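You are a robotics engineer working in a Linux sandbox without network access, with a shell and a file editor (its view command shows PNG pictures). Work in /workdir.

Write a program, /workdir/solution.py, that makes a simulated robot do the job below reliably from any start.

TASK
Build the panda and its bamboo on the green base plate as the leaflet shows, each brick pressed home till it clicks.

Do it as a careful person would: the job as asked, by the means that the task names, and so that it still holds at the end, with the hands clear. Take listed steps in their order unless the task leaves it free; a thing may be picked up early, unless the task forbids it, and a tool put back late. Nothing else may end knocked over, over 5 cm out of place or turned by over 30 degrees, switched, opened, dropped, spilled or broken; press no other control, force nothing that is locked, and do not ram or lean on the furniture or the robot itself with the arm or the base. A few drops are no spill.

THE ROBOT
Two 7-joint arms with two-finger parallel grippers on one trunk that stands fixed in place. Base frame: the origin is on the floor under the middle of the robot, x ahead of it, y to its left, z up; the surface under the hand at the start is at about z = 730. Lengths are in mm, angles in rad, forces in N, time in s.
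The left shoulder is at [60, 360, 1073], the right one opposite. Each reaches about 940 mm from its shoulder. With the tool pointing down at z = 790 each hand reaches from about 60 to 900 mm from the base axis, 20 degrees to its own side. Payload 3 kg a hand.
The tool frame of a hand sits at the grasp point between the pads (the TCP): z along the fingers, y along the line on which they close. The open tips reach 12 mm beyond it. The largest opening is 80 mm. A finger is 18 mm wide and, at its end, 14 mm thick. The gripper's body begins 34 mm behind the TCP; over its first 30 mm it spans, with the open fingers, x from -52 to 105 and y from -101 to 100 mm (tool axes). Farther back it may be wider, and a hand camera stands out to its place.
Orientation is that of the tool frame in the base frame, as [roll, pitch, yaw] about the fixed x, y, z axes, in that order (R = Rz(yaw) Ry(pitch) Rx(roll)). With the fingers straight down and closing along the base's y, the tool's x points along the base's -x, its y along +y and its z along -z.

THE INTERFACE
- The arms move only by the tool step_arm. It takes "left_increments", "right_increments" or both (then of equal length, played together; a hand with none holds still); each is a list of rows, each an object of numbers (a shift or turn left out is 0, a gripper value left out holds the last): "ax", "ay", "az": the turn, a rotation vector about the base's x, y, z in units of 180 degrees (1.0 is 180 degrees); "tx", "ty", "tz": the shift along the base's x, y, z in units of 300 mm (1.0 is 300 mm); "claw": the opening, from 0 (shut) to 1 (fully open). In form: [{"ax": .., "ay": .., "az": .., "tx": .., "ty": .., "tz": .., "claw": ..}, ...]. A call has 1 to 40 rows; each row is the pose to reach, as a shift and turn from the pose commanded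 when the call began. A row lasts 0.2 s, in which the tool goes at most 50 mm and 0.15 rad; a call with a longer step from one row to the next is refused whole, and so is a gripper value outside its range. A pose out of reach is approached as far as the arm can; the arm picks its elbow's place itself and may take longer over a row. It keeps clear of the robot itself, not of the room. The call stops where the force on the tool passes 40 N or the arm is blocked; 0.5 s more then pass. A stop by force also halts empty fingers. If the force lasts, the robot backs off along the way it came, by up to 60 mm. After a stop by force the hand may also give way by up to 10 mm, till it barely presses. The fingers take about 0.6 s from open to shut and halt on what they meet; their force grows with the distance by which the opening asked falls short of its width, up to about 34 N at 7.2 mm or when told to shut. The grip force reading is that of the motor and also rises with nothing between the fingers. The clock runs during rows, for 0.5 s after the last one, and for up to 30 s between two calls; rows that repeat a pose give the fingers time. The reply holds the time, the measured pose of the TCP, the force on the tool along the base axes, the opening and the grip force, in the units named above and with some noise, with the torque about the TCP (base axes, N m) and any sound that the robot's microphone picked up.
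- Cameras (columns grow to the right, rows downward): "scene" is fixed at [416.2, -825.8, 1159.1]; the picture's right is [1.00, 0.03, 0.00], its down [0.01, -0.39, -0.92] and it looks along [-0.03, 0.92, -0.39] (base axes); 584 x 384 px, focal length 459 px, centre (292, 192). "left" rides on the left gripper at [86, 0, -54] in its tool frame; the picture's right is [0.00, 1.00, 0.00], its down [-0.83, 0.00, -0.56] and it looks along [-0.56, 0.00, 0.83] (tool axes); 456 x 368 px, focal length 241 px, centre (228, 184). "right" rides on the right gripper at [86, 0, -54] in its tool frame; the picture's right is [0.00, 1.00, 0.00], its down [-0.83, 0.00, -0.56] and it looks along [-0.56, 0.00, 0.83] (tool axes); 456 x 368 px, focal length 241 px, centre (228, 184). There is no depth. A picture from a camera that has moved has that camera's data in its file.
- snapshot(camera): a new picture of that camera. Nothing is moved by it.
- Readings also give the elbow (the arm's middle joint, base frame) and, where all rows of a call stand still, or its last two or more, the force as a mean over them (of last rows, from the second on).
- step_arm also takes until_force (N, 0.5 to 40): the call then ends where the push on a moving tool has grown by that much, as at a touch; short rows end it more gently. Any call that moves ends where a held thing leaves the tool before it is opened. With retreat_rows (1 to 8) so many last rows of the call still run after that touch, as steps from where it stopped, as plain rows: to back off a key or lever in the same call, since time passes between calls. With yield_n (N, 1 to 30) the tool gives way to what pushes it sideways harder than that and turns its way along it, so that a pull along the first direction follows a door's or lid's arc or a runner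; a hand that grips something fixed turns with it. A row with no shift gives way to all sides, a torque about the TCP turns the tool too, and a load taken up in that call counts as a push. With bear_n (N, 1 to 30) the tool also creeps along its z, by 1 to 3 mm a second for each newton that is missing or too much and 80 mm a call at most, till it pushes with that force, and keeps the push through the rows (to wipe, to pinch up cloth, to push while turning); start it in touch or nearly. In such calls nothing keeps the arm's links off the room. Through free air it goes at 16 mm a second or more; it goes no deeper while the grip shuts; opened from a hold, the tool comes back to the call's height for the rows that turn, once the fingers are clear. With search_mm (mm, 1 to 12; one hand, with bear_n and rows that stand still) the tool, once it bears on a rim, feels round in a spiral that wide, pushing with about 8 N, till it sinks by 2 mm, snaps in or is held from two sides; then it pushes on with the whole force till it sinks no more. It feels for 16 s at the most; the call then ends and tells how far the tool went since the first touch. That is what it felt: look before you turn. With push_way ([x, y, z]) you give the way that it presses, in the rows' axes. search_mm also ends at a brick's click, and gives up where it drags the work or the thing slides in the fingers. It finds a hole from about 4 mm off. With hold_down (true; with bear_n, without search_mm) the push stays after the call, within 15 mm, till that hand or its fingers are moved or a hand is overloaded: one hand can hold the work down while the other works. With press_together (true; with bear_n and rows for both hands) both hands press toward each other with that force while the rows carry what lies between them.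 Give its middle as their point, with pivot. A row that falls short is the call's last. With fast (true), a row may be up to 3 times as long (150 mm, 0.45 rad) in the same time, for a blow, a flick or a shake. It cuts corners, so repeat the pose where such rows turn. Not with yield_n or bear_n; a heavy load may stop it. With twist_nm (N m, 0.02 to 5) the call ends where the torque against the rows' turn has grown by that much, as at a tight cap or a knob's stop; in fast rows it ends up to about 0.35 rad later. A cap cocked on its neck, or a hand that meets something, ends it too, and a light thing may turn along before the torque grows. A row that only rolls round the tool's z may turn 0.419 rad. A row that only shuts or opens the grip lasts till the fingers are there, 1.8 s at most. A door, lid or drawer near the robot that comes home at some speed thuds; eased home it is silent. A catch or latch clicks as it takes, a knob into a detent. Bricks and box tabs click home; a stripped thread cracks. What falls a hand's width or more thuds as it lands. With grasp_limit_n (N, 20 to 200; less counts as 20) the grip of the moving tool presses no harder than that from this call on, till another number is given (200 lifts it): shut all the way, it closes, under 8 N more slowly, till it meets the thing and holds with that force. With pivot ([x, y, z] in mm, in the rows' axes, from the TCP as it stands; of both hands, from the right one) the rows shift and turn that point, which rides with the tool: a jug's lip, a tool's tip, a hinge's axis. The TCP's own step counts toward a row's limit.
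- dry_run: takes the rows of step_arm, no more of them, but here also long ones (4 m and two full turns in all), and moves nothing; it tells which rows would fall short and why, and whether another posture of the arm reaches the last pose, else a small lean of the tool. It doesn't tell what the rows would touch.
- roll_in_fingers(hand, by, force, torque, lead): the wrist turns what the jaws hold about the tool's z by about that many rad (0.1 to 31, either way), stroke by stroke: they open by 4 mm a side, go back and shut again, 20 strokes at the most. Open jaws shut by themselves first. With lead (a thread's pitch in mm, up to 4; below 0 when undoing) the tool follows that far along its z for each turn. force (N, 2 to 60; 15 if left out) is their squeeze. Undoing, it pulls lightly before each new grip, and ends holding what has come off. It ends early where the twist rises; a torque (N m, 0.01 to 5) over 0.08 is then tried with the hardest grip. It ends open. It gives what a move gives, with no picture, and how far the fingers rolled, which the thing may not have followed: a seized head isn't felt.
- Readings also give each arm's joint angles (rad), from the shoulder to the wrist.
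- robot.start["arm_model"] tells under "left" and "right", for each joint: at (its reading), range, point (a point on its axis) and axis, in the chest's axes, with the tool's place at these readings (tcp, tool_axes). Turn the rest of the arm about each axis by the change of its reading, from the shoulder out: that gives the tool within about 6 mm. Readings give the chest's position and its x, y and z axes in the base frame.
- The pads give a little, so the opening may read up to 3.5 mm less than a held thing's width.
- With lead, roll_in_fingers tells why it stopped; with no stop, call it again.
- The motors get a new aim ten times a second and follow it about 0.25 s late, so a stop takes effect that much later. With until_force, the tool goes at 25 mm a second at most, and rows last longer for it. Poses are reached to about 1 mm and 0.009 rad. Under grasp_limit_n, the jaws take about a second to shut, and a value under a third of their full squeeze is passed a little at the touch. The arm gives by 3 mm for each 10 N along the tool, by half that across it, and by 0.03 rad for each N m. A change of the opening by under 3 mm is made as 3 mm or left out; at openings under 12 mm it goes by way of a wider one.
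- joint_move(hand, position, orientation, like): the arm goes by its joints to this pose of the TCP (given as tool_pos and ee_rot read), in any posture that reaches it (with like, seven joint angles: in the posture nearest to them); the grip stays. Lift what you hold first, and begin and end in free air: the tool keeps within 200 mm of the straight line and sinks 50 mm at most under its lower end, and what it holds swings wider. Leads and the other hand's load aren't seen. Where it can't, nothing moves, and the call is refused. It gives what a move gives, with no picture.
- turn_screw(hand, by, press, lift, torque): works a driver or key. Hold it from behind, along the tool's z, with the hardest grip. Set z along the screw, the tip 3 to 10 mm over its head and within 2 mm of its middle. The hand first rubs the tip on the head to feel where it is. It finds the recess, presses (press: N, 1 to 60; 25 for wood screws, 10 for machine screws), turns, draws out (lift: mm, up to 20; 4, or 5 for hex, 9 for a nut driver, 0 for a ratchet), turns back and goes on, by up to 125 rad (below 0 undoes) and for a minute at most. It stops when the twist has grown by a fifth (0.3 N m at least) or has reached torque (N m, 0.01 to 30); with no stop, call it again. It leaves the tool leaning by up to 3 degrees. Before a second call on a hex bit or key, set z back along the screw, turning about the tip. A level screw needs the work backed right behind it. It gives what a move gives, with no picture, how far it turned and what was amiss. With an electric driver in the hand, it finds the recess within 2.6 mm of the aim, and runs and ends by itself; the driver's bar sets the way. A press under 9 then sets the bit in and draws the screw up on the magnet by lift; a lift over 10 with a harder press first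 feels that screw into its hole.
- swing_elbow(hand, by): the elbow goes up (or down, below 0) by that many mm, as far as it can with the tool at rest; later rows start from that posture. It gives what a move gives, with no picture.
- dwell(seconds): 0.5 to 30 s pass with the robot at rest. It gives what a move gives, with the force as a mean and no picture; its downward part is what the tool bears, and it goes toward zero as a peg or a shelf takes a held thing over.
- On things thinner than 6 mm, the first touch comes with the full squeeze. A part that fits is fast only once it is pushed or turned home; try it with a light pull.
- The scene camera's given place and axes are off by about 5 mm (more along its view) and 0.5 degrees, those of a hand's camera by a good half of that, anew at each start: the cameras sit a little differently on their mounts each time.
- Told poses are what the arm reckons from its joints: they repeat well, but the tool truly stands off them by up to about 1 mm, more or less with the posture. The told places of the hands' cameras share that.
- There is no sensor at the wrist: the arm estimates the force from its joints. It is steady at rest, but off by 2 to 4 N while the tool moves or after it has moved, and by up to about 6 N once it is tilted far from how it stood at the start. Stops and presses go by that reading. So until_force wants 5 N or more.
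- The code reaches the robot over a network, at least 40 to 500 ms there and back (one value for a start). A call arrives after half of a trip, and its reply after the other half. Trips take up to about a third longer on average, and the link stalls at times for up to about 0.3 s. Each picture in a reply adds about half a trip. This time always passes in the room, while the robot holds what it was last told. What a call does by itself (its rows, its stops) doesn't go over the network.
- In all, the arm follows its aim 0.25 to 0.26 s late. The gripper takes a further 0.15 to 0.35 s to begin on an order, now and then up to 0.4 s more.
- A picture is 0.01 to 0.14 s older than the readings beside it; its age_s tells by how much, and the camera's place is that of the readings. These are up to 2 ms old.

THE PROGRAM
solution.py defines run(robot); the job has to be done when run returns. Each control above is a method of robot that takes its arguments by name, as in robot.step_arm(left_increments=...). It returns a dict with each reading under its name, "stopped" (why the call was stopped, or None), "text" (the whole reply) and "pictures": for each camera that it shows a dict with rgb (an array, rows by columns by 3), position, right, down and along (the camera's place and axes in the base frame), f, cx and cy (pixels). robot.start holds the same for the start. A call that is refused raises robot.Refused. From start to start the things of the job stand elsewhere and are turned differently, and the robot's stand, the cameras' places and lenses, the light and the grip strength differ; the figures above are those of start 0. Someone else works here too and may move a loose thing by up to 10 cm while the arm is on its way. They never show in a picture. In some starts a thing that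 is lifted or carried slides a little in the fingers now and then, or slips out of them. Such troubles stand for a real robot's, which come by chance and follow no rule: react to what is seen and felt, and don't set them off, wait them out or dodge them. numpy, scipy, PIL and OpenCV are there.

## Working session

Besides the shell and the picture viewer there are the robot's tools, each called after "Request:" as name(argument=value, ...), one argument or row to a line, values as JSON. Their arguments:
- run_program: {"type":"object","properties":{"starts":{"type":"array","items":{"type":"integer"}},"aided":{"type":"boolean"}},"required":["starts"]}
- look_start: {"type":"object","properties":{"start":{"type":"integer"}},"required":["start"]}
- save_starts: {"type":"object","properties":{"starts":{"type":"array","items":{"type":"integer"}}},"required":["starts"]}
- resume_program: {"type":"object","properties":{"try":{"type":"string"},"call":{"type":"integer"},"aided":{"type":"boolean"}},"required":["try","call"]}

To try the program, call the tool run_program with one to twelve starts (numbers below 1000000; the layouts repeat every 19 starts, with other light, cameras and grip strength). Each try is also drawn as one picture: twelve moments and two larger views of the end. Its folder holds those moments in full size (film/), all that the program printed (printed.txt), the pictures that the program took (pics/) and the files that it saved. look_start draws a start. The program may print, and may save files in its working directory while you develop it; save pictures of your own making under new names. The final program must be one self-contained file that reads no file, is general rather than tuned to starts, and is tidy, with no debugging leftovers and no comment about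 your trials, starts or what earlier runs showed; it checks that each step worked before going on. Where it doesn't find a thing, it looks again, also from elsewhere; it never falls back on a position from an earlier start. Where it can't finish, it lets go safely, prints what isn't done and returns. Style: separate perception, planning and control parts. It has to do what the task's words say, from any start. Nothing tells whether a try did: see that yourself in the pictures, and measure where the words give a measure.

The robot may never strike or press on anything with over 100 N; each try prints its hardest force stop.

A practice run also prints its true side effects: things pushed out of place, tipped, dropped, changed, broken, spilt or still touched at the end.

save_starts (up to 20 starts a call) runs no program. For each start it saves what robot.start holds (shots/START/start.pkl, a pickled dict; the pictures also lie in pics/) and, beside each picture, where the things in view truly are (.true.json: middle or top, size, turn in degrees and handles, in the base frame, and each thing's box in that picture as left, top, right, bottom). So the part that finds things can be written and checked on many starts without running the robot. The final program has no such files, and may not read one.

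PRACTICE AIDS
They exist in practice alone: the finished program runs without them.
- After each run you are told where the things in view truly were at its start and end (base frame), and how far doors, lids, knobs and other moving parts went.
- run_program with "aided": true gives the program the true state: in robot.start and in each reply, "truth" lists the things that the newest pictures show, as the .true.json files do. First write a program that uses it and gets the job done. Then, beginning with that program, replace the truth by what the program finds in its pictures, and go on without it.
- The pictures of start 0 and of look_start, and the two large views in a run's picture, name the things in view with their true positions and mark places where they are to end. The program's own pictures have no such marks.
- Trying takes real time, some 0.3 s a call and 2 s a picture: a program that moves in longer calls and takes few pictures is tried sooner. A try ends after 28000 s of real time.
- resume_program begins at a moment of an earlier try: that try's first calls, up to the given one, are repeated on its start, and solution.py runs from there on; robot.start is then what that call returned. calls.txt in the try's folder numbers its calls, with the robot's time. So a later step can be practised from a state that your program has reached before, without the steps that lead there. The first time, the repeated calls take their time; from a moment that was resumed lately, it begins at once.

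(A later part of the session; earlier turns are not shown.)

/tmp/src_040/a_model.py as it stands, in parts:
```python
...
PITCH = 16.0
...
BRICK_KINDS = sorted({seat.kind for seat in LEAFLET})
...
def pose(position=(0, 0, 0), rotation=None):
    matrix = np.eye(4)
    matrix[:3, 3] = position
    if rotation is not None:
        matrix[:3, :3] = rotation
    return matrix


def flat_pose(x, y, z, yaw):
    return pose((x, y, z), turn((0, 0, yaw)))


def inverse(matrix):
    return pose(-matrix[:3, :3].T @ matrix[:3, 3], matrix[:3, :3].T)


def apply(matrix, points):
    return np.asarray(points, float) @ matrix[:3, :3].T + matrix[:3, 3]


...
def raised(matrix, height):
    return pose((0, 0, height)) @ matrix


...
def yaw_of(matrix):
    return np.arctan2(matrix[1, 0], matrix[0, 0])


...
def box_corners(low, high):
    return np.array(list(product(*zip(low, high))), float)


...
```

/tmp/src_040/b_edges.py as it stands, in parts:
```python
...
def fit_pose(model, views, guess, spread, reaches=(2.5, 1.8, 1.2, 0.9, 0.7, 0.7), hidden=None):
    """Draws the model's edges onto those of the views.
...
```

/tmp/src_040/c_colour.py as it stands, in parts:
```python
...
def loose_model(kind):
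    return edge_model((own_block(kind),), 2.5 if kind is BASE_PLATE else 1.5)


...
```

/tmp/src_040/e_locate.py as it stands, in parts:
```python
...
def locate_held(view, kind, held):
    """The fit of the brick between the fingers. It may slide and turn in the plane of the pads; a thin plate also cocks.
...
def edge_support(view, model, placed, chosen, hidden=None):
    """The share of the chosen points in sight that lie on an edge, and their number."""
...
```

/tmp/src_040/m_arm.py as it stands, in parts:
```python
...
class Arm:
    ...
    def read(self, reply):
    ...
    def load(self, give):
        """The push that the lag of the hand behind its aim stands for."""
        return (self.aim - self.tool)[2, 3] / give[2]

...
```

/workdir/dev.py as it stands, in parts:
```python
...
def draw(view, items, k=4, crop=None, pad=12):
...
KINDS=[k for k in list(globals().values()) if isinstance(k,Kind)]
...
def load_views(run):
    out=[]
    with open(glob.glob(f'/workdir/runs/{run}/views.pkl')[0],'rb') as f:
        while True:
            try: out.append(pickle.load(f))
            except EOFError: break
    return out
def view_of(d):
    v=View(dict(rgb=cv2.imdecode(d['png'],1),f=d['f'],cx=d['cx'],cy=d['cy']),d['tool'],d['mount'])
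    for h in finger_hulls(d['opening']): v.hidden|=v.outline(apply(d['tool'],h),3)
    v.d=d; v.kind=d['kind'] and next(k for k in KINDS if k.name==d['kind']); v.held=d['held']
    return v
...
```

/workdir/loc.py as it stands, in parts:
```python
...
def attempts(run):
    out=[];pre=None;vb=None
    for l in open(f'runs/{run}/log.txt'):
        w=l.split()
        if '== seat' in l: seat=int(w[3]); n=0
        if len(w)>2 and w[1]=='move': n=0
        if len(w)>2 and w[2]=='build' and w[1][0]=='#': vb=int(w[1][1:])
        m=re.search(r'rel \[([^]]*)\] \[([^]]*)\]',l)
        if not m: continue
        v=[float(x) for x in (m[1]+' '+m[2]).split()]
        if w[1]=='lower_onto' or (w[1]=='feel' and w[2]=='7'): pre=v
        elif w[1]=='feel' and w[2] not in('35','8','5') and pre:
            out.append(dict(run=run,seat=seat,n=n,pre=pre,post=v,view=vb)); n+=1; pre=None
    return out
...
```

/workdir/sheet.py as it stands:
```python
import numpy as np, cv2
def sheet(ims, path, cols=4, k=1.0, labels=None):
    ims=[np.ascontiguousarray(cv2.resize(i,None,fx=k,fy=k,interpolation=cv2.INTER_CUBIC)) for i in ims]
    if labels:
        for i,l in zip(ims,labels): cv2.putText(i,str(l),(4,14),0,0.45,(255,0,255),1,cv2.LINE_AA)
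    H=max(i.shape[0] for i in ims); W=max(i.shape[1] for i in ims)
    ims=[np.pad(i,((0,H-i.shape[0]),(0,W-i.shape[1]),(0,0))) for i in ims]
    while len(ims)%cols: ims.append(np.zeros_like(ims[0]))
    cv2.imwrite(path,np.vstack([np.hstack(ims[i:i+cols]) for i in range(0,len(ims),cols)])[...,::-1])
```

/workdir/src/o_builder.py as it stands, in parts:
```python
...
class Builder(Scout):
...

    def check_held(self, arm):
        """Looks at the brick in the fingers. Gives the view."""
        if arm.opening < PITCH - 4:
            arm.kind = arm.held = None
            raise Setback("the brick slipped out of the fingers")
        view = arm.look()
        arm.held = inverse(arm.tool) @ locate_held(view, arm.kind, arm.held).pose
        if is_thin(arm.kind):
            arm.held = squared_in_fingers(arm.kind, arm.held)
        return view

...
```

```bash
cd /workdir; cat > t.py <<'E'
exec(open('dev.py').read())
vs=load_views('044_start210')
for n,drop in ((90,8),(106,45)):
    d=vs[n]; tool=raised(d['tool'],-drop)
    print(n,'tool',tool[:3,3],'z',tool[:3,2],'x',tool[:3,0],'y',tool[:3,1],'plate',d['plate'][:3,3],np.degrees(yaw_of(d['plate'])))
    top=box_corners((-80,0,6.4+5*19.2),(16,32,6.4+5*19.2))[::2]
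    print(apply(inverse(tool)@d['plate'],top))
E
python3 t.py; ls runs/044_start210/film
```

```text
90 tool [509.2  33.6 794.2] z [-0.24  0.28 -0.93] x [ 0.6  -0.71 -0.37] y [-0.77 -0.64  0.01] plate [474.08 121.62 736.1 ] 98.494048956638
[[ -36.49   12.34  -33.18]
 [ -52.02   39.61  -26.91]
 [-112.71  -37.88   -3.45]
 [-128.24  -10.61    2.81]]
106 tool [500.6  36.7 759. ] z [-0.35  0.22 -0.91] x [-0.78  0.48  0.41] y [0.53 0.85 0.  ] plate [405.01  58.3  736.1 ] 116.51160768449816
[[  54.87  -73.9   -62.71]
 [  70.26 -101.12  -55.9 ]
 [ 129.42  -23.41  -29.42]
 [ 144.81  -50.63  -22.61]]
00_0s.png
01_54s.png
02_132s.png
03_184s.png
04_291s.png
05_452s.png
06_730s.png
07_968s.png
08_1233s.png
09_1443s.png
10_1794s.png
11_2171s.png
```

```bash
cd /workdir; nproc; cat > t.py <<'E'
exec(open('dev.py').read())
import os
from multiprocessing import Pool
SH=((1,0,0),(-1,0,0),(0,1,0),(0,-1,0))
def work(run):
    cv2.setNumThreads(1)
    vs=load_views(run); out=[]
    log=open(f'runs/{run}/log.txt').read()
    for m in re.finditer(r'#(\d+) identify (.*?) -> (.*?) ?\[([^\]]*)\]',log):
        n=int(m[1]); name=m[3].strip() or m[2]; kind=next(k for k in KINDS if k.name==name); p=np.array(m[4].split(),float)
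        v=view_of(vs[n]); model=loose_model(kind)
        f=max((fit_pose(model,[v],flat_pose(*p,yaw_of(v.tool)+y),[.5,.5,.3,.02,.02,.1]) for y in (0,np.pi/2,.1,-.1,np.pi/2+.1,np.pi/2-.1)),key=lambda f:f.support)
        o=[edge_support(v,model,f.pose@pose(PITCH*np.array(s)),model.on_box)[0] for s in ((0,0,0),)+SH]
        out.append(('loose',run,n,name,f.support,o[0],max(o[1:])))
    for d in vs:
        if d['by']=='check_held':
            v=view_of(d); model=loose_model(v.kind); f=locate_held(v,v.kind,v.held); z=np.zeros_like(v.hidden)
            o=[edge_support(v,model,f.pose@pose(PITCH*np.array(s)),model.on_box,z)[0] for s in ((0,0,0),)+SH]
            out.append(('held',run,d['n'],v.kind.name,f.support,o[0],max(o[1:])))
    return out
runs=[os.path.basename(r) for p in ('039','042','043','044') for r in sorted(glob.glob(f'runs/{p}_*'))]
with Pool(os.cpu_count()) as P: R=sum(P.map(work,runs,1),[])
pickle.dump(R,open('/tmp/alias.pkl','wb'))
for t in ('loose','held'):
    r=sorted((x for x in R if x[0]==t),key=lambda x:x[5]-x[6])
    print(t,len(r),np.percentile([x[5]-x[6] for x in r],[1,5,25,50,75]))
    for x in r[:14]: print('  ',x[1:4],'%.2f %.2f %.2f'%x[4:])
E
OMP_NUM_THREADS=1 OPENBLAS_NUM_THREADS=1 timeout 570 python3 t.py
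```

```text
2
loose 1057 [0.02 0.17 0.36 0.48 0.55]
   ('044_start210', 107, 'white 2x6 brick') 0.58 0.58 0.87
   ('044_start206', 14, 'white 1x2 brick') 0.18 0.24 0.27
   ('043_start196', 67, 'white 2x6 brick') 0.13 0.16 0.18
   ('044_start209', 25, 'white 2x2 plate') 0.16 0.23 0.24
   ('042_start190', 36, 'white 2x2 plate') 0.19 0.24 0.24
   ('039_start146', 14, 'white 1x2 brick') 0.16 0.20 0.20
   ('043_start200', 55, 'white 2x6 brick') 0.16 0.19 0.18
   ('042_start184', 14, 'white 1x2 brick') 0.17 0.23 0.22
   ('039_start149', 14, 'white 1x2 brick') 0.22 0.32 0.30
   ('039_start146', 36, 'white 2x2 brick') 0.20 0.26 0.24
   ('042_start181', 56, 'white 2x6 brick') 0.19 0.20 0.18
   ('044_start210', 106, 'white 2x6 brick') 0.22 0.24 0.22
   ('044_start204', 43, 'white 2x2 brick') 0.21 0.29 0.26
   ('042_start180', 29, 'white 2x2 plate') 0.16 0.20 0.17
held 1890 [0.01 0.16 0.29 0.4  0.47]
   ('044_start210', 108, 'white 2x6 brick') 0.54 0.51 0.84
   ('044_start210', 110, 'white 2x6 brick') 0.55 0.59 0.84
   ('039_start146', 41, 'black 1x2 brick') 0.25 0.33 0.54
   ('044_start210', 111, 'white 2x6 brick') 0.59 0.65 0.84
   ('039_start151', 54, 'white 1x2 brick') 0.24 0.27 0.39
   ('043_start194', 42, 'white 1x2 brick') 0.33 0.35 0.45
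   ('043_start192', 47, 'white 1x2 brick') 0.35 0.32 0.41
   ('042_start181', 34, 'white 2x2 plate') 0.45 0.45 0.50
   ('044_start206', 37, 'white 2x2 plate') 0.42 0.39 0.43
   ('042_start186', 46, 'white 2x2 plate') 0.46 0.43 0.46
   ('044_start215', 105, 'white 1x2 brick') 0.37 0.37 0.39
   ('044_start207', 131, 'white 1x2 brick') 0.35 0.34 0.35
   ('043_start199', 36, 'white 2x2 plate') 0.38 0.42 0.43
   ('042_start188', 54, 'white 1x2 brick') 0.43 0.38 0.39
```

```bash
cd /workdir; rm -f v/*.png; cat > t.py <<'E'
exec(open('dev.py').read())
R=pickle.load(open('/tmp/alias.pkl','rb'))
H=[x for x in R if x[0]=='held']
for k in BRICK_KINDS:
    r=[x for x in H if x[3]==k.name]
    print(k.name,len(r),'support',np.percentile([x[4] for x in r],[0,2,10,50]),'margin',np.percentile([x[5]-x[6] for x in r],[0,2,10,50]))
L=[x for x in R if x[0]=='loose' and x[4]>.45]
for k in BRICK_KINDS:
    r=[x for x in L if x[3]==k.name]
    print(k.name,len(r),'support',np.percentile([x[4] for x in r],[0,2,10,50]),'margin',np.percentile([x[5]-x[6] for x in r],[0,2,10,50]))
ims=[];labs=[]
for x in sorted(H,key=lambda x:x[4])[:12]:
    v=view_of(load_views(x[1])[x[2]]); f=locate_held(v,v.kind,v.held)
    ims.append(draw(v,[(loose_model(v.kind),f.pose,np.zeros_like(v.hidden))],k=3,crop=(150,170,306,340))); labs.append('%s #%d %.2f'%(x[1],x[2],x[4]))
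sheet(ims,'v/a.png',4,1,labs)
E
python3 t.py
```

```text
black 1x2 brick 171 support [0.25 0.27 0.45 0.6 ] margin [-0.22  0.02  0.23  0.41]
black 2x2 brick 204 support [0.34 0.4  0.47 0.59] margin [0.27 0.3  0.36 0.46]
black 2x4 brick 119 support [0.34 0.4  0.46 0.57] margin [0.12 0.14 0.18 0.28]
black 2x6 brick 68 support [0.44 0.46 0.54 0.63] margin [0.14 0.19 0.2  0.25]
green 2x2 brick 274 support [0.34 0.44 0.53 0.62] margin [0.18 0.26 0.35 0.43]
orange 2x2 brick 152 support [0.44 0.45 0.54 0.67] margin [0.29 0.33 0.4  0.49]
white 1x2 brick 167 support [0.24 0.36 0.52 0.67] margin [-0.13 -0.02  0.28  0.43]
white 2x2 brick 223 support [0.4  0.55 0.63 0.69] margin [0.21 0.28 0.34 0.46]
white 2x2 plate 229 support [0.24 0.39 0.46 0.61] margin [-0.05 -0.    0.06  0.37]
white 2x4 brick 64 support [0.5  0.51 0.6  0.69] margin [0.22 0.23 0.29 0.36]
white 2x6 brick 219 support [0.54 0.57 0.6  0.7 ] margin [-0.32  0.16  0.19  0.25]
black 1x2 brick 120 support [0.53 0.67 0.74 0.83] margin [0.29 0.41 0.46 0.53]
black 2x2 brick 91 support [0.55 0.6  0.69 0.8 ] margin [0.41 0.46 0.5  0.58]
black 2x4 brick 102 support [0.62 0.65 0.69 0.78] margin [0.34 0.36 0.38 0.42]
black 2x6 brick 51 support [0.56 0.61 0.66 0.73] margin [0.23 0.26 0.29 0.33]
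green 2x2 brick 104 support [0.5  0.53 0.63 0.77] margin [0.36 0.39 0.44 0.53]
orange 2x2 brick 46 support [0.57 0.6  0.69 0.8 ] margin [0.43 0.43 0.45 0.53]
white 1x2 brick 109 support [0.65 0.7  0.75 0.81] margin [0.24 0.28 0.33 0.48]
white 2x2 brick 107 support [0.73 0.75 0.76 0.81] margin [0.41 0.44 0.47 0.53]
white 2x2 plate 104 support [0.49 0.75 0.77 0.82] margin [0.32 0.42 0.48 0.52]
white 2x4 brick 49 support [0.68 0.72 0.74 0.8 ] margin [0.27 0.31 0.34 0.39]
white 2x6 brick 102 support [0.58 0.73 0.75 0.81] margin [-0.29  0.25  0.26  0.31]
```

View /workdir/v/a.png

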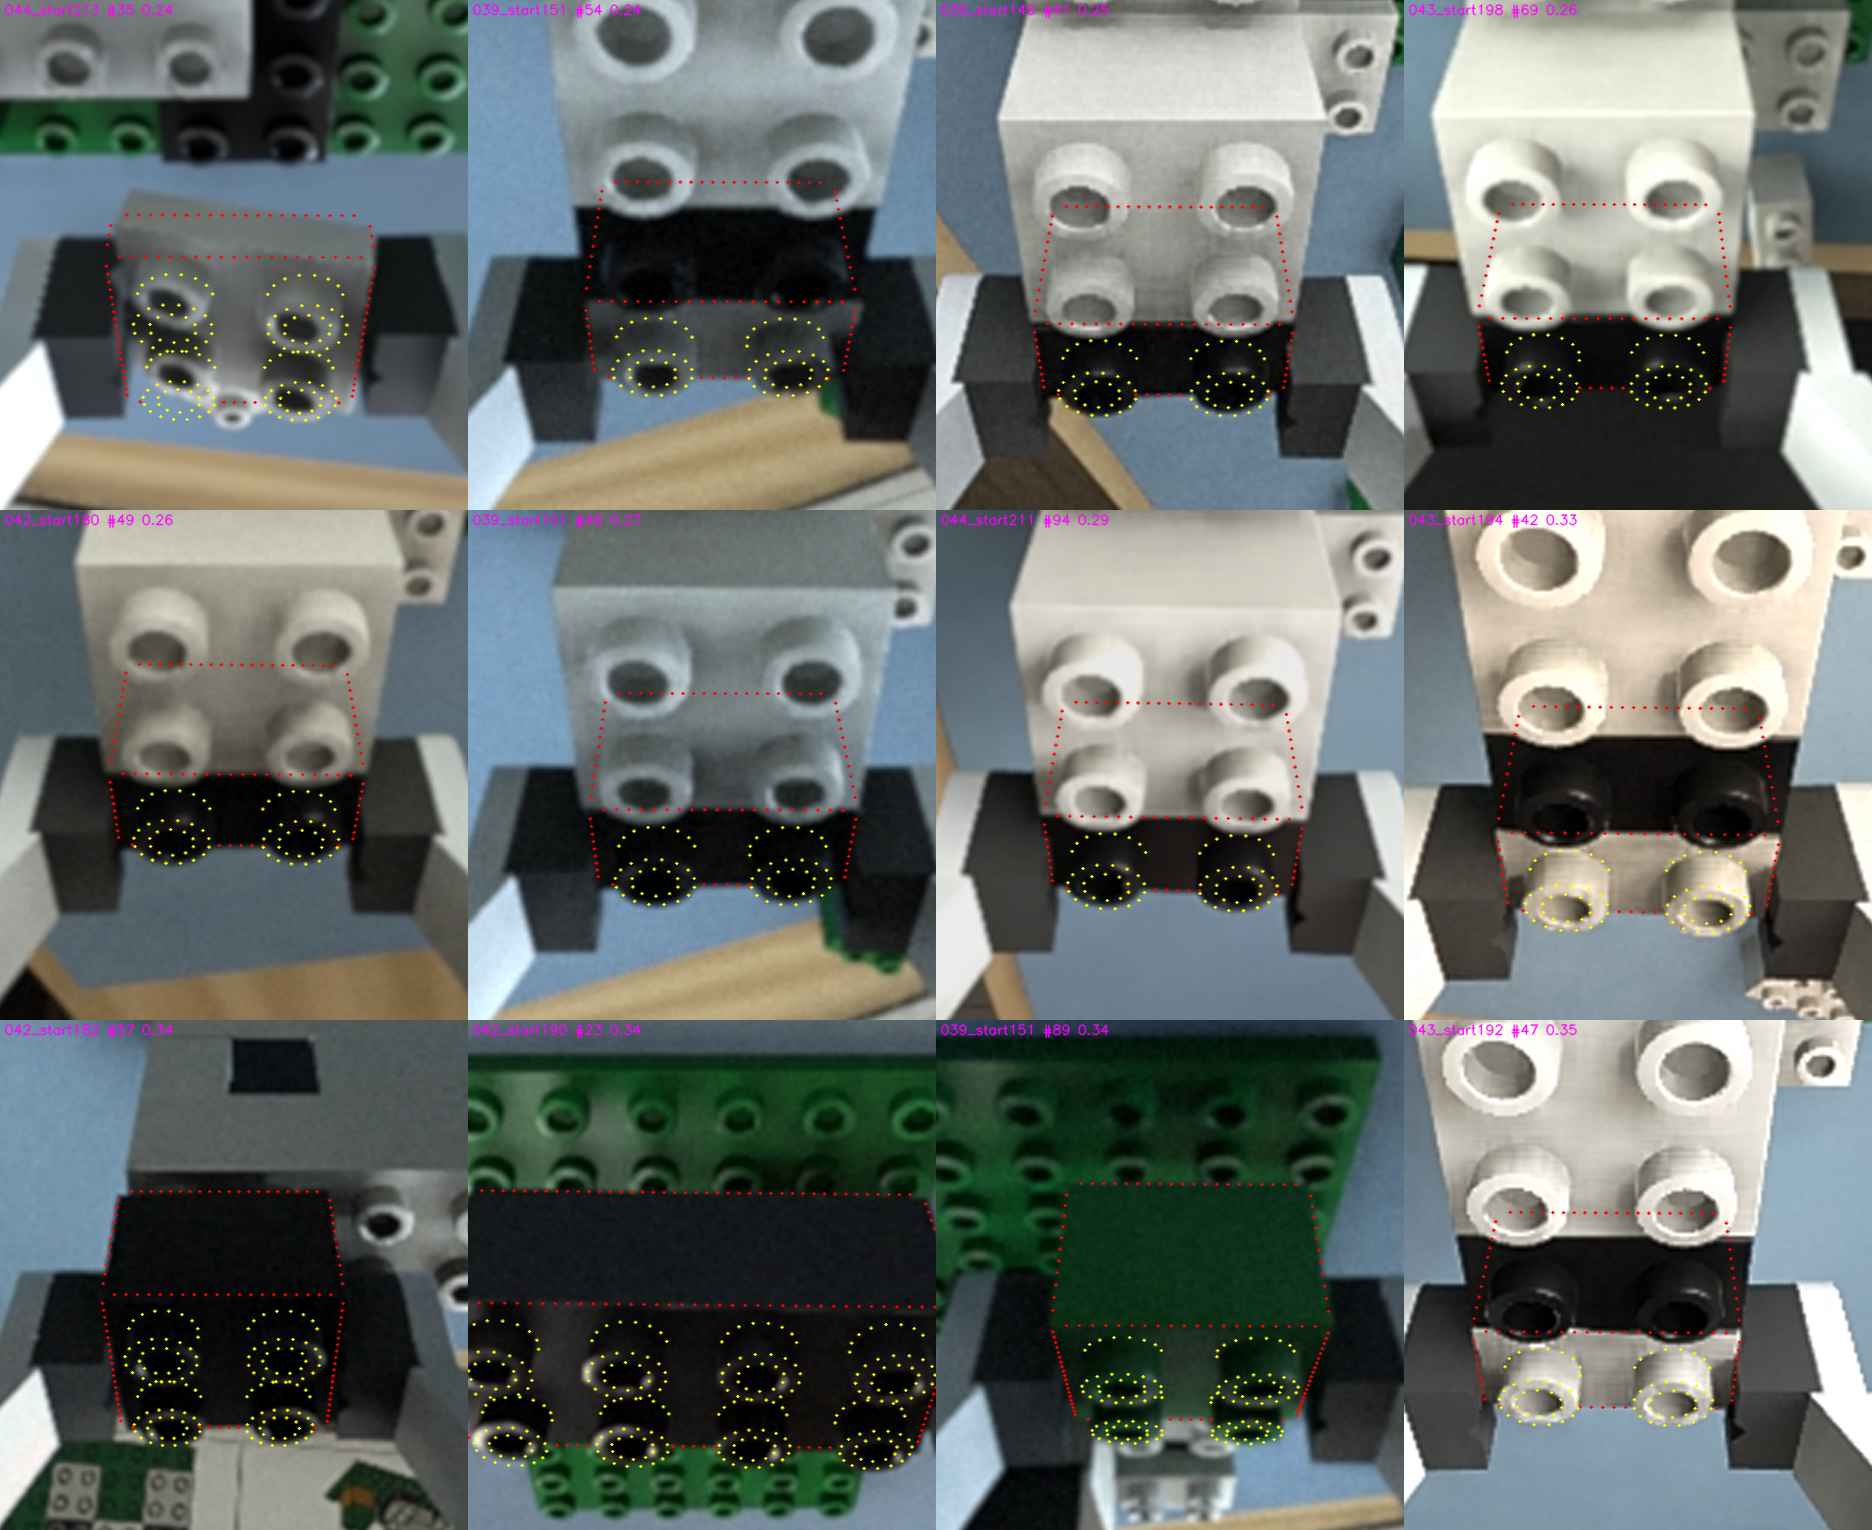

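```bash
cd /workdir; cat src/i_grips.py
```

```text
# ======================================================================================
# Planning: grips
# ======================================================================================

PICK_GAP = 5.5              # between each open finger and the brick to be picked
RELEASE_GAP = 4.0
HANDY_PLACE = np.array([470.0, 0.0])
BUILD_SHIFT = 42.0          # frees a brick that lies against the build
BUILD_LIFT = 32.0           # takes the base plate over the loose bricks
CHANGE_OF_ARM = 0.3         # costs are in units of about 8 s

# tool: the hand's pose in the brick's frame; width: of the brick between the fingers.
Grip = namedtuple("Grip", "tool width cost")
# A brick is taken with the hand at pick, its fingers open this far. It goes to its seat with the hand at place,
# or else is put down so that the direction up (in its own frame) points up.
Move = namedtuple("Move", "arm brick pick width opening place up", defaults=[None, UP])


def tip_height(kind):
    """Of the fingertips over a held brick's underside: clear of the studs round a brick, low on a thin plate."""
    return 1.4 if kind.height < BRICK_HEIGHT else max(7.5, kind.height - 20)


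def make_grip(kind, quarter, lean=0.0, offset=0.0, roll=0.0, skew=0.0):
    """A grip with the camera on one of the brick's four sides, or None where the brick is too wide that way."""
    length, width = 2 * half_size(kind)[::-1 if quarter % 2 else 1]
    if width + 2 * PICK_GAP > FULL_OPENING or abs(offset) > length / 2 - 3.5:
        return None
    yaw = quarter * np.pi / 2
    rotation = hand_rotation(yaw + skew, lean, roll)
    pad_depth = (kind.height - tip_height(kind)) / 2
    height = tip_height(kind) + pad_depth * np.cos(lean) + FINGER_WIDTH / 2 * abs(np.sin(lean))
    pad = np.array([offset * np.cos(yaw), offset * np.sin(yaw), height])
    cost = 3 * abs(lean) + 6 * abs(roll) + 4 * abs(skew) + abs(offset) / 10 + width / 100
    return Grip(pose(pad - rotation[:, 2] * (TIP_REACH - pad_depth), rotation), width, cost)


def seat_grips(scene, seat):
    """The grips with which a brick can be pressed onto its seat. The camera should see much of the build."""
    room, target = Room(scene), scene.plate @ seat_pose(seat)
    leans = (0,) if is_thin(seat.kind) else (0, -12, -16, 15)
    grips = []
    for quarter, lean, offset in product(range(4), np.radians(leans), (0, 4.5, -4.5)):
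        grip = make_grip(seat.kind, quarter, lean, offset)
        if grip and room.admits(target @ grip.tool, grip.width, grip.width + 2 * RELEASE_GAP):
            camera_side = (seat_pose(seat) @ grip.tool)[:2, 0]
            grips.append(grip._replace(cost=grip.cost + max(0, camera_side @ seat_pose(seat)[:2, 3]) / 200))
    return grips


def turned_alike(kind):
    """The turns after which a brick of this kind looks the same."""
    return [flat_pose(0, 0, 0, yaw) for yaw in np.arange(0, 2 * np.pi - 0.1, symmetry(kind))]


@lru_cache(maxsize=None)
def seat_poses(seat):
    return [seat_pose(seat) @ alike for alike in turned_alike(seat.kind)]


def seat_ways(scene, seat, arm):
    """The seat's poses on the plate in which this hand could seat the brick as it holds it, the best first."""
    room, width, options = Room(scene), round(arm.opening + 0.8), []
    for local in seat_poses(seat):
        tool = scene.plate @ local @ inverse(arm.held)
        if strain(arm, tool) < np.inf and room.admits(raised(tool, 2), width, width + 2 * RELEASE_GAP):
            camera_side = (inverse(scene.plate) @ tool)[:2, 0]
            options.append((strain(arm, tool) + travel_cost(arm, arm.tool, tool) + max(0, camera_side @ local[:2, 3]) / 200, local))
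    return [local for _, local in sorted(options, key=lambda option: option[0])]


def pressing_ways(scene, seat, arm):
    """Lists of poses in which the shut fingers rest on a seated brick, one spot after the other; the best list first.

    Leaning fingers touch with one edge, so they take each row of studs in turn.
    """
    room, options = Room(scene), []
    top = raised(scene.plate @ seat_pose(seat), seat.kind.height + STUD_HEIGHT)
    end = (seat.kind.length - 2) * PITCH / 4       # a push farther out would lever the other end up
    for yaw, lean in product(np.arange(4) * np.pi / 2, np.radians((0, -12, -21, 15))):
        rotation = hand_rotation(yaw, lean)
        edge = rotation @ (-np.sign(lean) * FINGER_WIDTH / 2, 0, TIP_REACH)
        tools = [top @ pose((along + row * np.cos(yaw), row * np.sin(yaw), 0) - edge, rotation)
                 for along in ((0, end, -end) if end > 0 else (0,)) for row in ((7, -7) if lean else (0,))]
        free = [tool for tool in tools if strain(arm, tool) < np.inf and room.admits(raised(tool, 2), 0, 0)]
        if free:
            cost = 2 * (1 - len(free) / len(tools)) + 2 * abs(lean) + strain(arm, free[0]) + travel_cost(arm, arm.tool, free[0])
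            options.append((cost, free))
    return [tools for _, tools in sorted(options, key=lambda option: option[0])]


def slant_of(scene, seat, touch):
    """The sideways shift of aim for each N of a push on the panda's body, so that the push doesn't lever a joint open.

    It makes the push point at the panda's foot and a little behind it; that way the base plate tips before a joint gives.
    """
    if seat not in PANDA_BODY[1:]:
        return np.zeros(3)
    return (apply(scene.plate @ seat_pose(PANDA_BODY[0]), (0, 12, 0)) - touch[:3, 3]) * (1, 1, 0) / 650


def best_front(scene, arms):
    """The plate has two long sides. Gives its pose with that one as the front which leaves the hands more at ease."""
    def cost(plate):
        trial, total = copy(scene), 0.0
        trial.plate, trial.loose = plate, []
        for index, seat in enumerate(LEAFLET):
            trial.seats = LEAFLET[:index]
            grips = seat_grips(trial, seat)
            costs = [min([8.0] + [grip.cost + strain(arm, plate @ seat_pose(seat) @ grip.tool) for grip in grips]) for arm in arms]
            total += 5 * min(costs) + min(max(costs), 2)
        return total
    return min((scene.plate @ alike for alike in turned_alike(BASE_PLATE)), key=cost)


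def same_posture(first, second):
    step = difference(first, second)
    return np.linalg.norm(step[:3]) < 60 and np.linalg.norm(step[3:]) < 0.19


def unlike(options, alike):
    """The options that aren't like any before them."""
    earlier = []
    for option in options:
        if not any(alike(option, other) for other in earlier):
            earlier.append(option)
            yield option


def same_move(first, second):
    return (first.arm is second.arm and same_posture(first.pick, second.pick)
            and (first.place is None or same_posture(first.place, second.place)))


def travel_cost(arm, first, last):
    return efforts(np.array([unwound(arm, first), unwound(arm, last)]))[0] / 40


def direct_moves(scene, seat, brick, arms):
    """Ways to take a brick so that the same hand can seat it, the best first."""
    if is_aslant(brick.pose):
        return
    options = []
    target = scene.plate @ seat_pose(seat)
    for grip, arm, alike in product(seat_grips(scene, seat), arms, turned_alike(seat.kind)):
        pick, place = brick.pose @ alike @ grip.tool, target @ grip.tool
        cost = grip.cost + strain(arm, pick) + strain(arm, place)
        if cost < np.inf:
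            cost += travel_cost(arm, arm.tool, pick) + travel_cost(arm, pick, place) + CHANGE_OF_ARM * arm.parked
            options.append((cost, Move(arm, brick, pick, grip.width, grip.width + 2 * PICK_GAP, place)))
    room = Room(scene, without=brick)
    for _, move in sorted(options, key=lambda option: option[0]):
        if room.admits(move.pick, move.width, move.opening):
            yield move


def loose_moves(scene, brick, arms, daring=False):
    """Ways to take a brick at all, the best first: also leaning, off its middle or askew.

    Daring ones go where a thing beside the mat could be in the way; the less far, the better.
    """
    (box, standing), options = as_standing(brick), []
    thin = is_thin(box)
    upright = flat_pose(*standing[:3, 3], yaw_of(standing))
    tilt = difference(standing, upright)
    frames = [(1 - share, nudged(upright, share * tilt)) for share in ((1, 0.6, 0.2) if is_aslant(standing) else (1,))]
    leans = np.radians((0, 12, -12, 24) if thin else (0, 12, -12, -21, -28, 24, 34))
    offsets = (0, 12, -12, 24, -24) if box.length > 2 else (0, 6, -6) if box.width > 1 else (0, 4.5, -4.5)
    twists = np.radians([(0, 0), (10, 0), (-10, 0), (0, 20), (0, -20), (0, 32), (0, -32)])
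    for quarter, lean, offset, (roll, skew) in product(range(4), leans, offsets, twists):
        grip = make_grip(box, quarter, lean, offset, roll, skew)
        if grip is None:
            continue
        opening = grip.width + 2 * PICK_GAP + round(FINGER_WIDTH * abs(np.sin(skew)) + 12 * abs(np.sin(roll)))
        for (misfit, frame), arm in product(frames, arms):
            pick = frame @ grip.tool
            cost = grip.cost + 0.5 * misfit + strain(arm, pick) + 0.5 * abs(pick[:3, 1] @ brick.pose[:3, 2])
            if cost < np.inf and opening <= FULL_OPENING:
                cost += travel_cost(arm, arm.tool, pick) + CHANGE_OF_ARM * arm.parked
                options.append((cost, Move(arm, brick, pick, grip.width, opening, up=upper_face(brick.pose))))
    room, wary, queue = Room(scene, brick, daring), Room(scene, brick), []
    for order, (cost, move) in enumerate(sorted(options, key=lambda option: option[0])):
        while queue and queue[0][0] <= cost:
            yield heappop(queue)[2]
        lift = max(0, 0.9 - room.headroom(apply(move.pick, finger_points(move.width, move.opening)), 0.8))
        move = move._replace(pick=raised(move.pick, lift))
        tips = apply(inverse(standing) @ move.pick, [(0, side * move.width / 2, TIP_REACH) for side in (1, -1)])
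        bite = box.height - tips[:, 2].max()
        if bite > (2.0 if thin else 5.0) and room.admits(move.pick, move.width, move.opening):
            risk = daring and sum(max(0, -wary.headroom(apply(move.pick, part), 0)) / 12
                                  for part in (HAND_BODY, finger_points(move.width, move.opening)))
            heappush(queue, (cost + risk + max(0, (5 if thin else 10) - bite) * 0.5, order, move))
    while queue:
        yield heappop(queue)[2]


def comes_within(brick, frame, half):
    """Whether, seen from above, a part of the brick lies in the rectangle of this half size round the frame."""
    return (np.abs(apply(inverse(frame) @ brick.pose, brick_surface(brick.kind))[:, :2]) < half).all(1).any()


def is_perched(scene, brick):
    return brick.corners()[:, 2].min() > scene.level + PLATE_HEIGHT


def upper_face(placed):
    """The direction, in a brick's own frame, of that face which looks up the most."""
    axis = np.abs(placed[2, :3]).argmax()
    return np.eye(3)[axis] * np.sign(placed[2, axis])


def rolls_needed(kind, up):
    """How many quarter turns right a brick with this direction up. To roll it off a long side, the fingers span its length."""
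    axis = np.abs(up).argmax()
    if axis == 2:
        return 0 if up[2] > 0 else 2
    return 2 if axis == 1 and make_grip(kind, 1) is None else 1


def rolling_moves(scene, brick, arms):
    """Ways to take a tumbled brick with the hand leaning far, so that it can be put down on a better face."""
    box, standing = as_standing(brick)
    if is_aslant(standing) and tilt_of(standing) > 0.15:
        return
    options, now = [], rolls_needed(brick.kind, brick.pose[2, :3])
    for quarter, lean, arm in product(range(4), np.radians((52, 47, 41)), arms):
        way = turn((0, 0, quarter * np.pi / 2))[:, 0]
        up = standing[:3, :3] @ way @ brick.pose[:3, :3]
        length = abs(way[:2] @ half_size(box)) * 2
        grip = make_grip(box, quarter, lean, max(0, length / 2 - 11))
        if grip and rolls_needed(brick.kind, up) < now:
            pick = standing @ grip.tool
            cost = strain(arm, pick) - 3 * lean + length / 50 + travel_cost(arm, arm.tool, pick) + CHANGE_OF_ARM * arm.parked
            if is_thin(brick.kind):
                up = unit(up + 0.7 * UP)        # a plate doesn't stay on its edge: it has to fall the right way
            if cost < np.inf:
                options.append((cost, Move(arm, brick, pick, grip.width, grip.width + 2 * PICK_GAP, up=up)))
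    room, body = Room(scene, without=brick), Room(scene)
    for _, move in sorted(options, key=lambda option: option[0]):
        lift = max(0, 0.9 - room.headroom(apply(move.pick, finger_points(move.width, move.opening)), 0.8))
        move = move._replace(pick=raised(move.pick, lift))
        if lift < 3 and room.admits(move.pick, move.width, move.opening) and body.headroom(apply(move.pick, HAND_BODY), 0) > 0:
            yield move


def laying(kind, held, width, up):
    """The hand's pose, over a spot at the origin, for letting go of a held brick with this direction up.

    Where the hand can't lean that far, the brick is let go a little aslant or from above; then the second result is false.
    """
    swing, options = swing_between(POINTING_DOWN @ held[:3, :3] @ up, UP), []
    brick, fingers = apply(held, brick_surface(kind)), finger_points(width, width + 2 * RELEASE_GAP)
    for slant in np.arange(0, min(0.39, np.linalg.norm(swing)) + 1e-6, 0.03):
        rotation = turn(swing * (1 - slant / max(np.linalg.norm(swing), 1e-9))) @ POINTING_DOWN
        lowest = (brick @ rotation[2]).min()
        fall = max(0, lowest - (HAND_BODY @ rotation[2]).min() + 5, lowest - (fingers @ rotation[2]).min() - 1)
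        middle = rotation @ middle_of(kind, held)
        options.append((slant + fall / 25, pose((-middle[0], -middle[1], fall - lowest), rotation)))
    cost, tool = min(options, key=lambda option: option[0])
    return tool, cost < 0.1


def free_spots(scene, kind, near):
    """Places on the mat with room for a brick and the fingers round it: near this place, and handy for both arms."""
    table, room = scene.table, Room(scene)
    size = np.linalg.norm(full_size(kind)[:2]) / 2
    places = table.places[::6, ::6].reshape(-1, 2)
    places = places[(table.within_mat(places) > size + 20) & (np.linalg.norm(places - near[:2], axis=1) > 25)]
    costs = np.linalg.norm(places - HANDY_PLACE, axis=1) + 0.6 * np.linalg.norm(places - near[:2], axis=1)
    points = np.c_[places, np.full(len(places), scene.level)][costs.argsort()]
    gaps = sum(room.floor(points, size + spare) < scene.level + 1 for spare in (18, 32))
    return [*points[gaps == 2][:40], *points[gaps == 1][:20]]


def easy_move_later(scene, brick, arms):
    """A plain way to take the brick when its kind's last turn comes and the build has grown, or None."""
    later = copy(scene)
    later.seats = LEAFLET[:max(index for index, seat in enumerate(LEAFLET) if seat.kind == brick.kind)]
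    move = next(loose_moves(later, brick, arms), None)
    is_plain = move and move.opening <= move.width + 2 * PICK_GAP and move.pick[2, 2] < -0.97 and strain(move.arm, move.pick) < 1
    return move if is_plain else None


def soon_shut_in(scene, arms):
    """The loose bricks near the panda that its growing height would put out of easy reach."""
    panda, wanted = scene.plate @ seat_pose(max(LEAFLET, key=lambda seat: seat.kind.length)), LEAFLET[len(scene.seats)].kind
    return [brick for brick in scene.loose if not (brick.spare or brick.shifted or brick.kind == wanted)
            and np.linalg.norm((brick.pose - panda)[:2, 3]) < 170 and not easy_move_later(scene, brick, arms)]


def tippings(scene, arm, pick):
    """Paths on which a hand that has taken the build here tips it forward, well ahead of its place, and brings it back."""
    lifted, core, front = copy(scene), seat_block(LEAFLET[0]), pose((0, -half_size(BASE_PLATE)[1], 0))
    lifted.seats = ()
    room, grip = Room(lifted), inverse(scene.plate @ front) @ pick
    for tilt, yaw in product((1.05, 0.8), (0, 0.8, -0.8, 1.6, -1.6)):
        edge = scene.plate @ flat_pose(core.x, core.y, BUILD_LIFT, yaw) @ pose((-core.x, -core.y - 70, 0)) @ front
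        path = [edge @ pose(rotation=turn((share * tilt, 0, 0))) @ grip for share in (0, 0.5, 1)]
        if scene.table.within_mat(edge[:3, 3]) > 50 and all(strain(arm, tool) < np.inf and room.admits(tool, 0, 0) for tool in path):
            yield [raised(pick, BUILD_LIFT), *path, *path[-2::-1]]


def build_paths(scene, place, arms):
    """Ways to free a brick that is lodged at this place, on the build or against it: a hand and its path, the best first.

    The hand takes the build by the panda's middle, tips off what lies before the panda, and sets the build down farther away.
    """
    core, width, room, trial = seat_block(LEAFLET[0]), 2 * PITCH, Room(scene), copy(scene)
    local = apply(inverse(scene.plate), place)[:2]
    outside = np.abs(local) - half_size(BASE_PLATE)
    if not scene.seats or outside.max() > BUILD_SHIFT + PITCH:
        return
    is_on_plate = outside.max() < 0 and local[1] < core.y
    away = scene.plate[:3, 1] if is_on_plate else -np.sign(local[outside.argmax()]) * scene.plate[:3, outside.argmax()]
    top = max(block.z + block.height for block in build_blocks(scene.seats)) + STUD_HEIGHT
    height = np.clip(room.cruising_level - scene.level + TIP_REACH, top + 7 - FINGER_LENGTH, top - 3)
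    picks = [scene.plate @ pose((core.x, core.y, height), hand_rotation(yaw)) for yaw in (0, np.pi)]
    picks = [pick for pick in picks if room.admits(pick, width + 3, width + 2 * PICK_GAP)]
    for angle in (0, 0.5, -0.5, 1.0, -1.0):
        shift = pose(turn((0, 0, angle)) @ away * BUILD_SHIFT)
        trial.plate = shift @ scene.plate
        if (any(comes_within(other, trial.plate, half_size(BASE_PLATE) + 6) for other in scene.loose)
                or scene.table.within_mat(apply(trial.plate, loose_model(BASE_PLATE).corners())).min() < -10):
            continue
        for arm, pick in sorted(product(arms, picks), key=lambda pair: strain(*pair)):
            if strain(arm, shift @ pick) < np.inf and room.headroom(apply(shift @ pick, HAND_BODY), 4) > 4:
                for path in tippings(scene, arm, pick) if is_on_plate else [[raised(pick, 4)]]:
                    yield arm, [pick, *path, shift @ path[0], raised(shift @ pick, -3)]


def put_downs(scene, arm, over_spot, arms):
    """Poses in which a hand can put its brick down: first those from which the next move with it will be easy."""
    room, seat, fallback = Room(scene), LEAFLET[len(scene.seats)], []
    width, here = round(arm.opening), yaw_of(arm.tool) - yaw_of(over_spot)
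    for spot in free_spots(scene, arm.kind, arm.tool[:3, 3]):
        options = []
        for change in (0, 0.5, -0.5, 1.0, -1.0, 1.6, -1.6, 2.3, -2.3):
            tool = flat_pose(*spot, here + change) @ over_spot
            if strain(arm, tool) < 1 and room.admits(raised(tool, 2), width, width + 2 * RELEASE_GAP):
                fallback.append(tool)
                laid = LooseBrick([Sighting(arm.kind, tool @ arm.held, 1.0)])
                if rolls_needed(arm.kind, laid.pose[2, :3]):
                    after = next(rolling_moves(scene, laid, arms), None)
                else:
                    laid.pose = flat_pose(*spot, yaw_of(laid.pose))
                    after = (next(direct_moves(scene, seat, laid, arms), None) if arm.kind == seat.kind
                             else easy_move_later(scene, laid, arms))
                if after:
                    options.append((strain(arm, tool) + strain(after.arm, after.pick) + abs(change) / 4, tool))
                    if options[-1][0] < 0.5:
                        break
        if options:
            yield min(options, key=lambda option: option[0])[1]
    yield from fallback


def in_the_way(scene, seat):
    """The loose bricks that lie so close beside the base plate that they may keep the fingers from a seat on it."""
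    span = half_size(seat.kind) + FINGER_THICKNESS + RELEASE_GAP + 8
    return [brick for brick in scene.loose if seat.layer == 0 and comes_within(brick, scene.plate @ seat_pose(seat), span)]


def neighbour_side(scene, seat):
    """The way from the bricks that stand flush with the seat, in the base frame, and how high they rise over it."""
    block, away, rise = seat_block(seat), np.zeros(3), 0.0
    for other in map(seat_block, scene.seats):
        apart = np.array([block.x - other.x, block.y - other.y])
        gaps = np.abs(apart) - np.array([block.columns + other.columns, block.rows + other.rows]) * PITCH / 2
        if other.z + other.height > block.z + 1 and gaps.max() < 1:
            away[:2] += np.sign(apart) * (gaps > -1)
            rise = max(rise, other.z + other.height + STUD_HEIGHT - block.z)
    return scene.plate[:3, :3] @ np.clip(away, -1, 1), rise


def studs_under(seat):
    """How many studs go into the brick on this seat."""
    block = seat_block(seat)
    studs = edge_model(build_blocks(LEAFLET[:LEAFLET.index(seat)])).studs - (block.x, block.y, block.z)
    return int((np.abs(studs) < (block.columns * PITCH / 2, block.rows * PITCH / 2, 1)).all(1).sum())


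def squared_in_fingers(kind, held):
    """A brick's pose in the tool frame once the pads have centred it and turned its sides to them."""
    across = held[:3, np.abs(held[1, :3]).argmax()]
    swing = swing_between(across, (0, np.sign(across[1]), 0))
    return pose(middle_of(kind, held) * (1, 0, 1), turn(swing) @ held[:3, :3]) @ pose((0, 0, -kind.height / 2))
```

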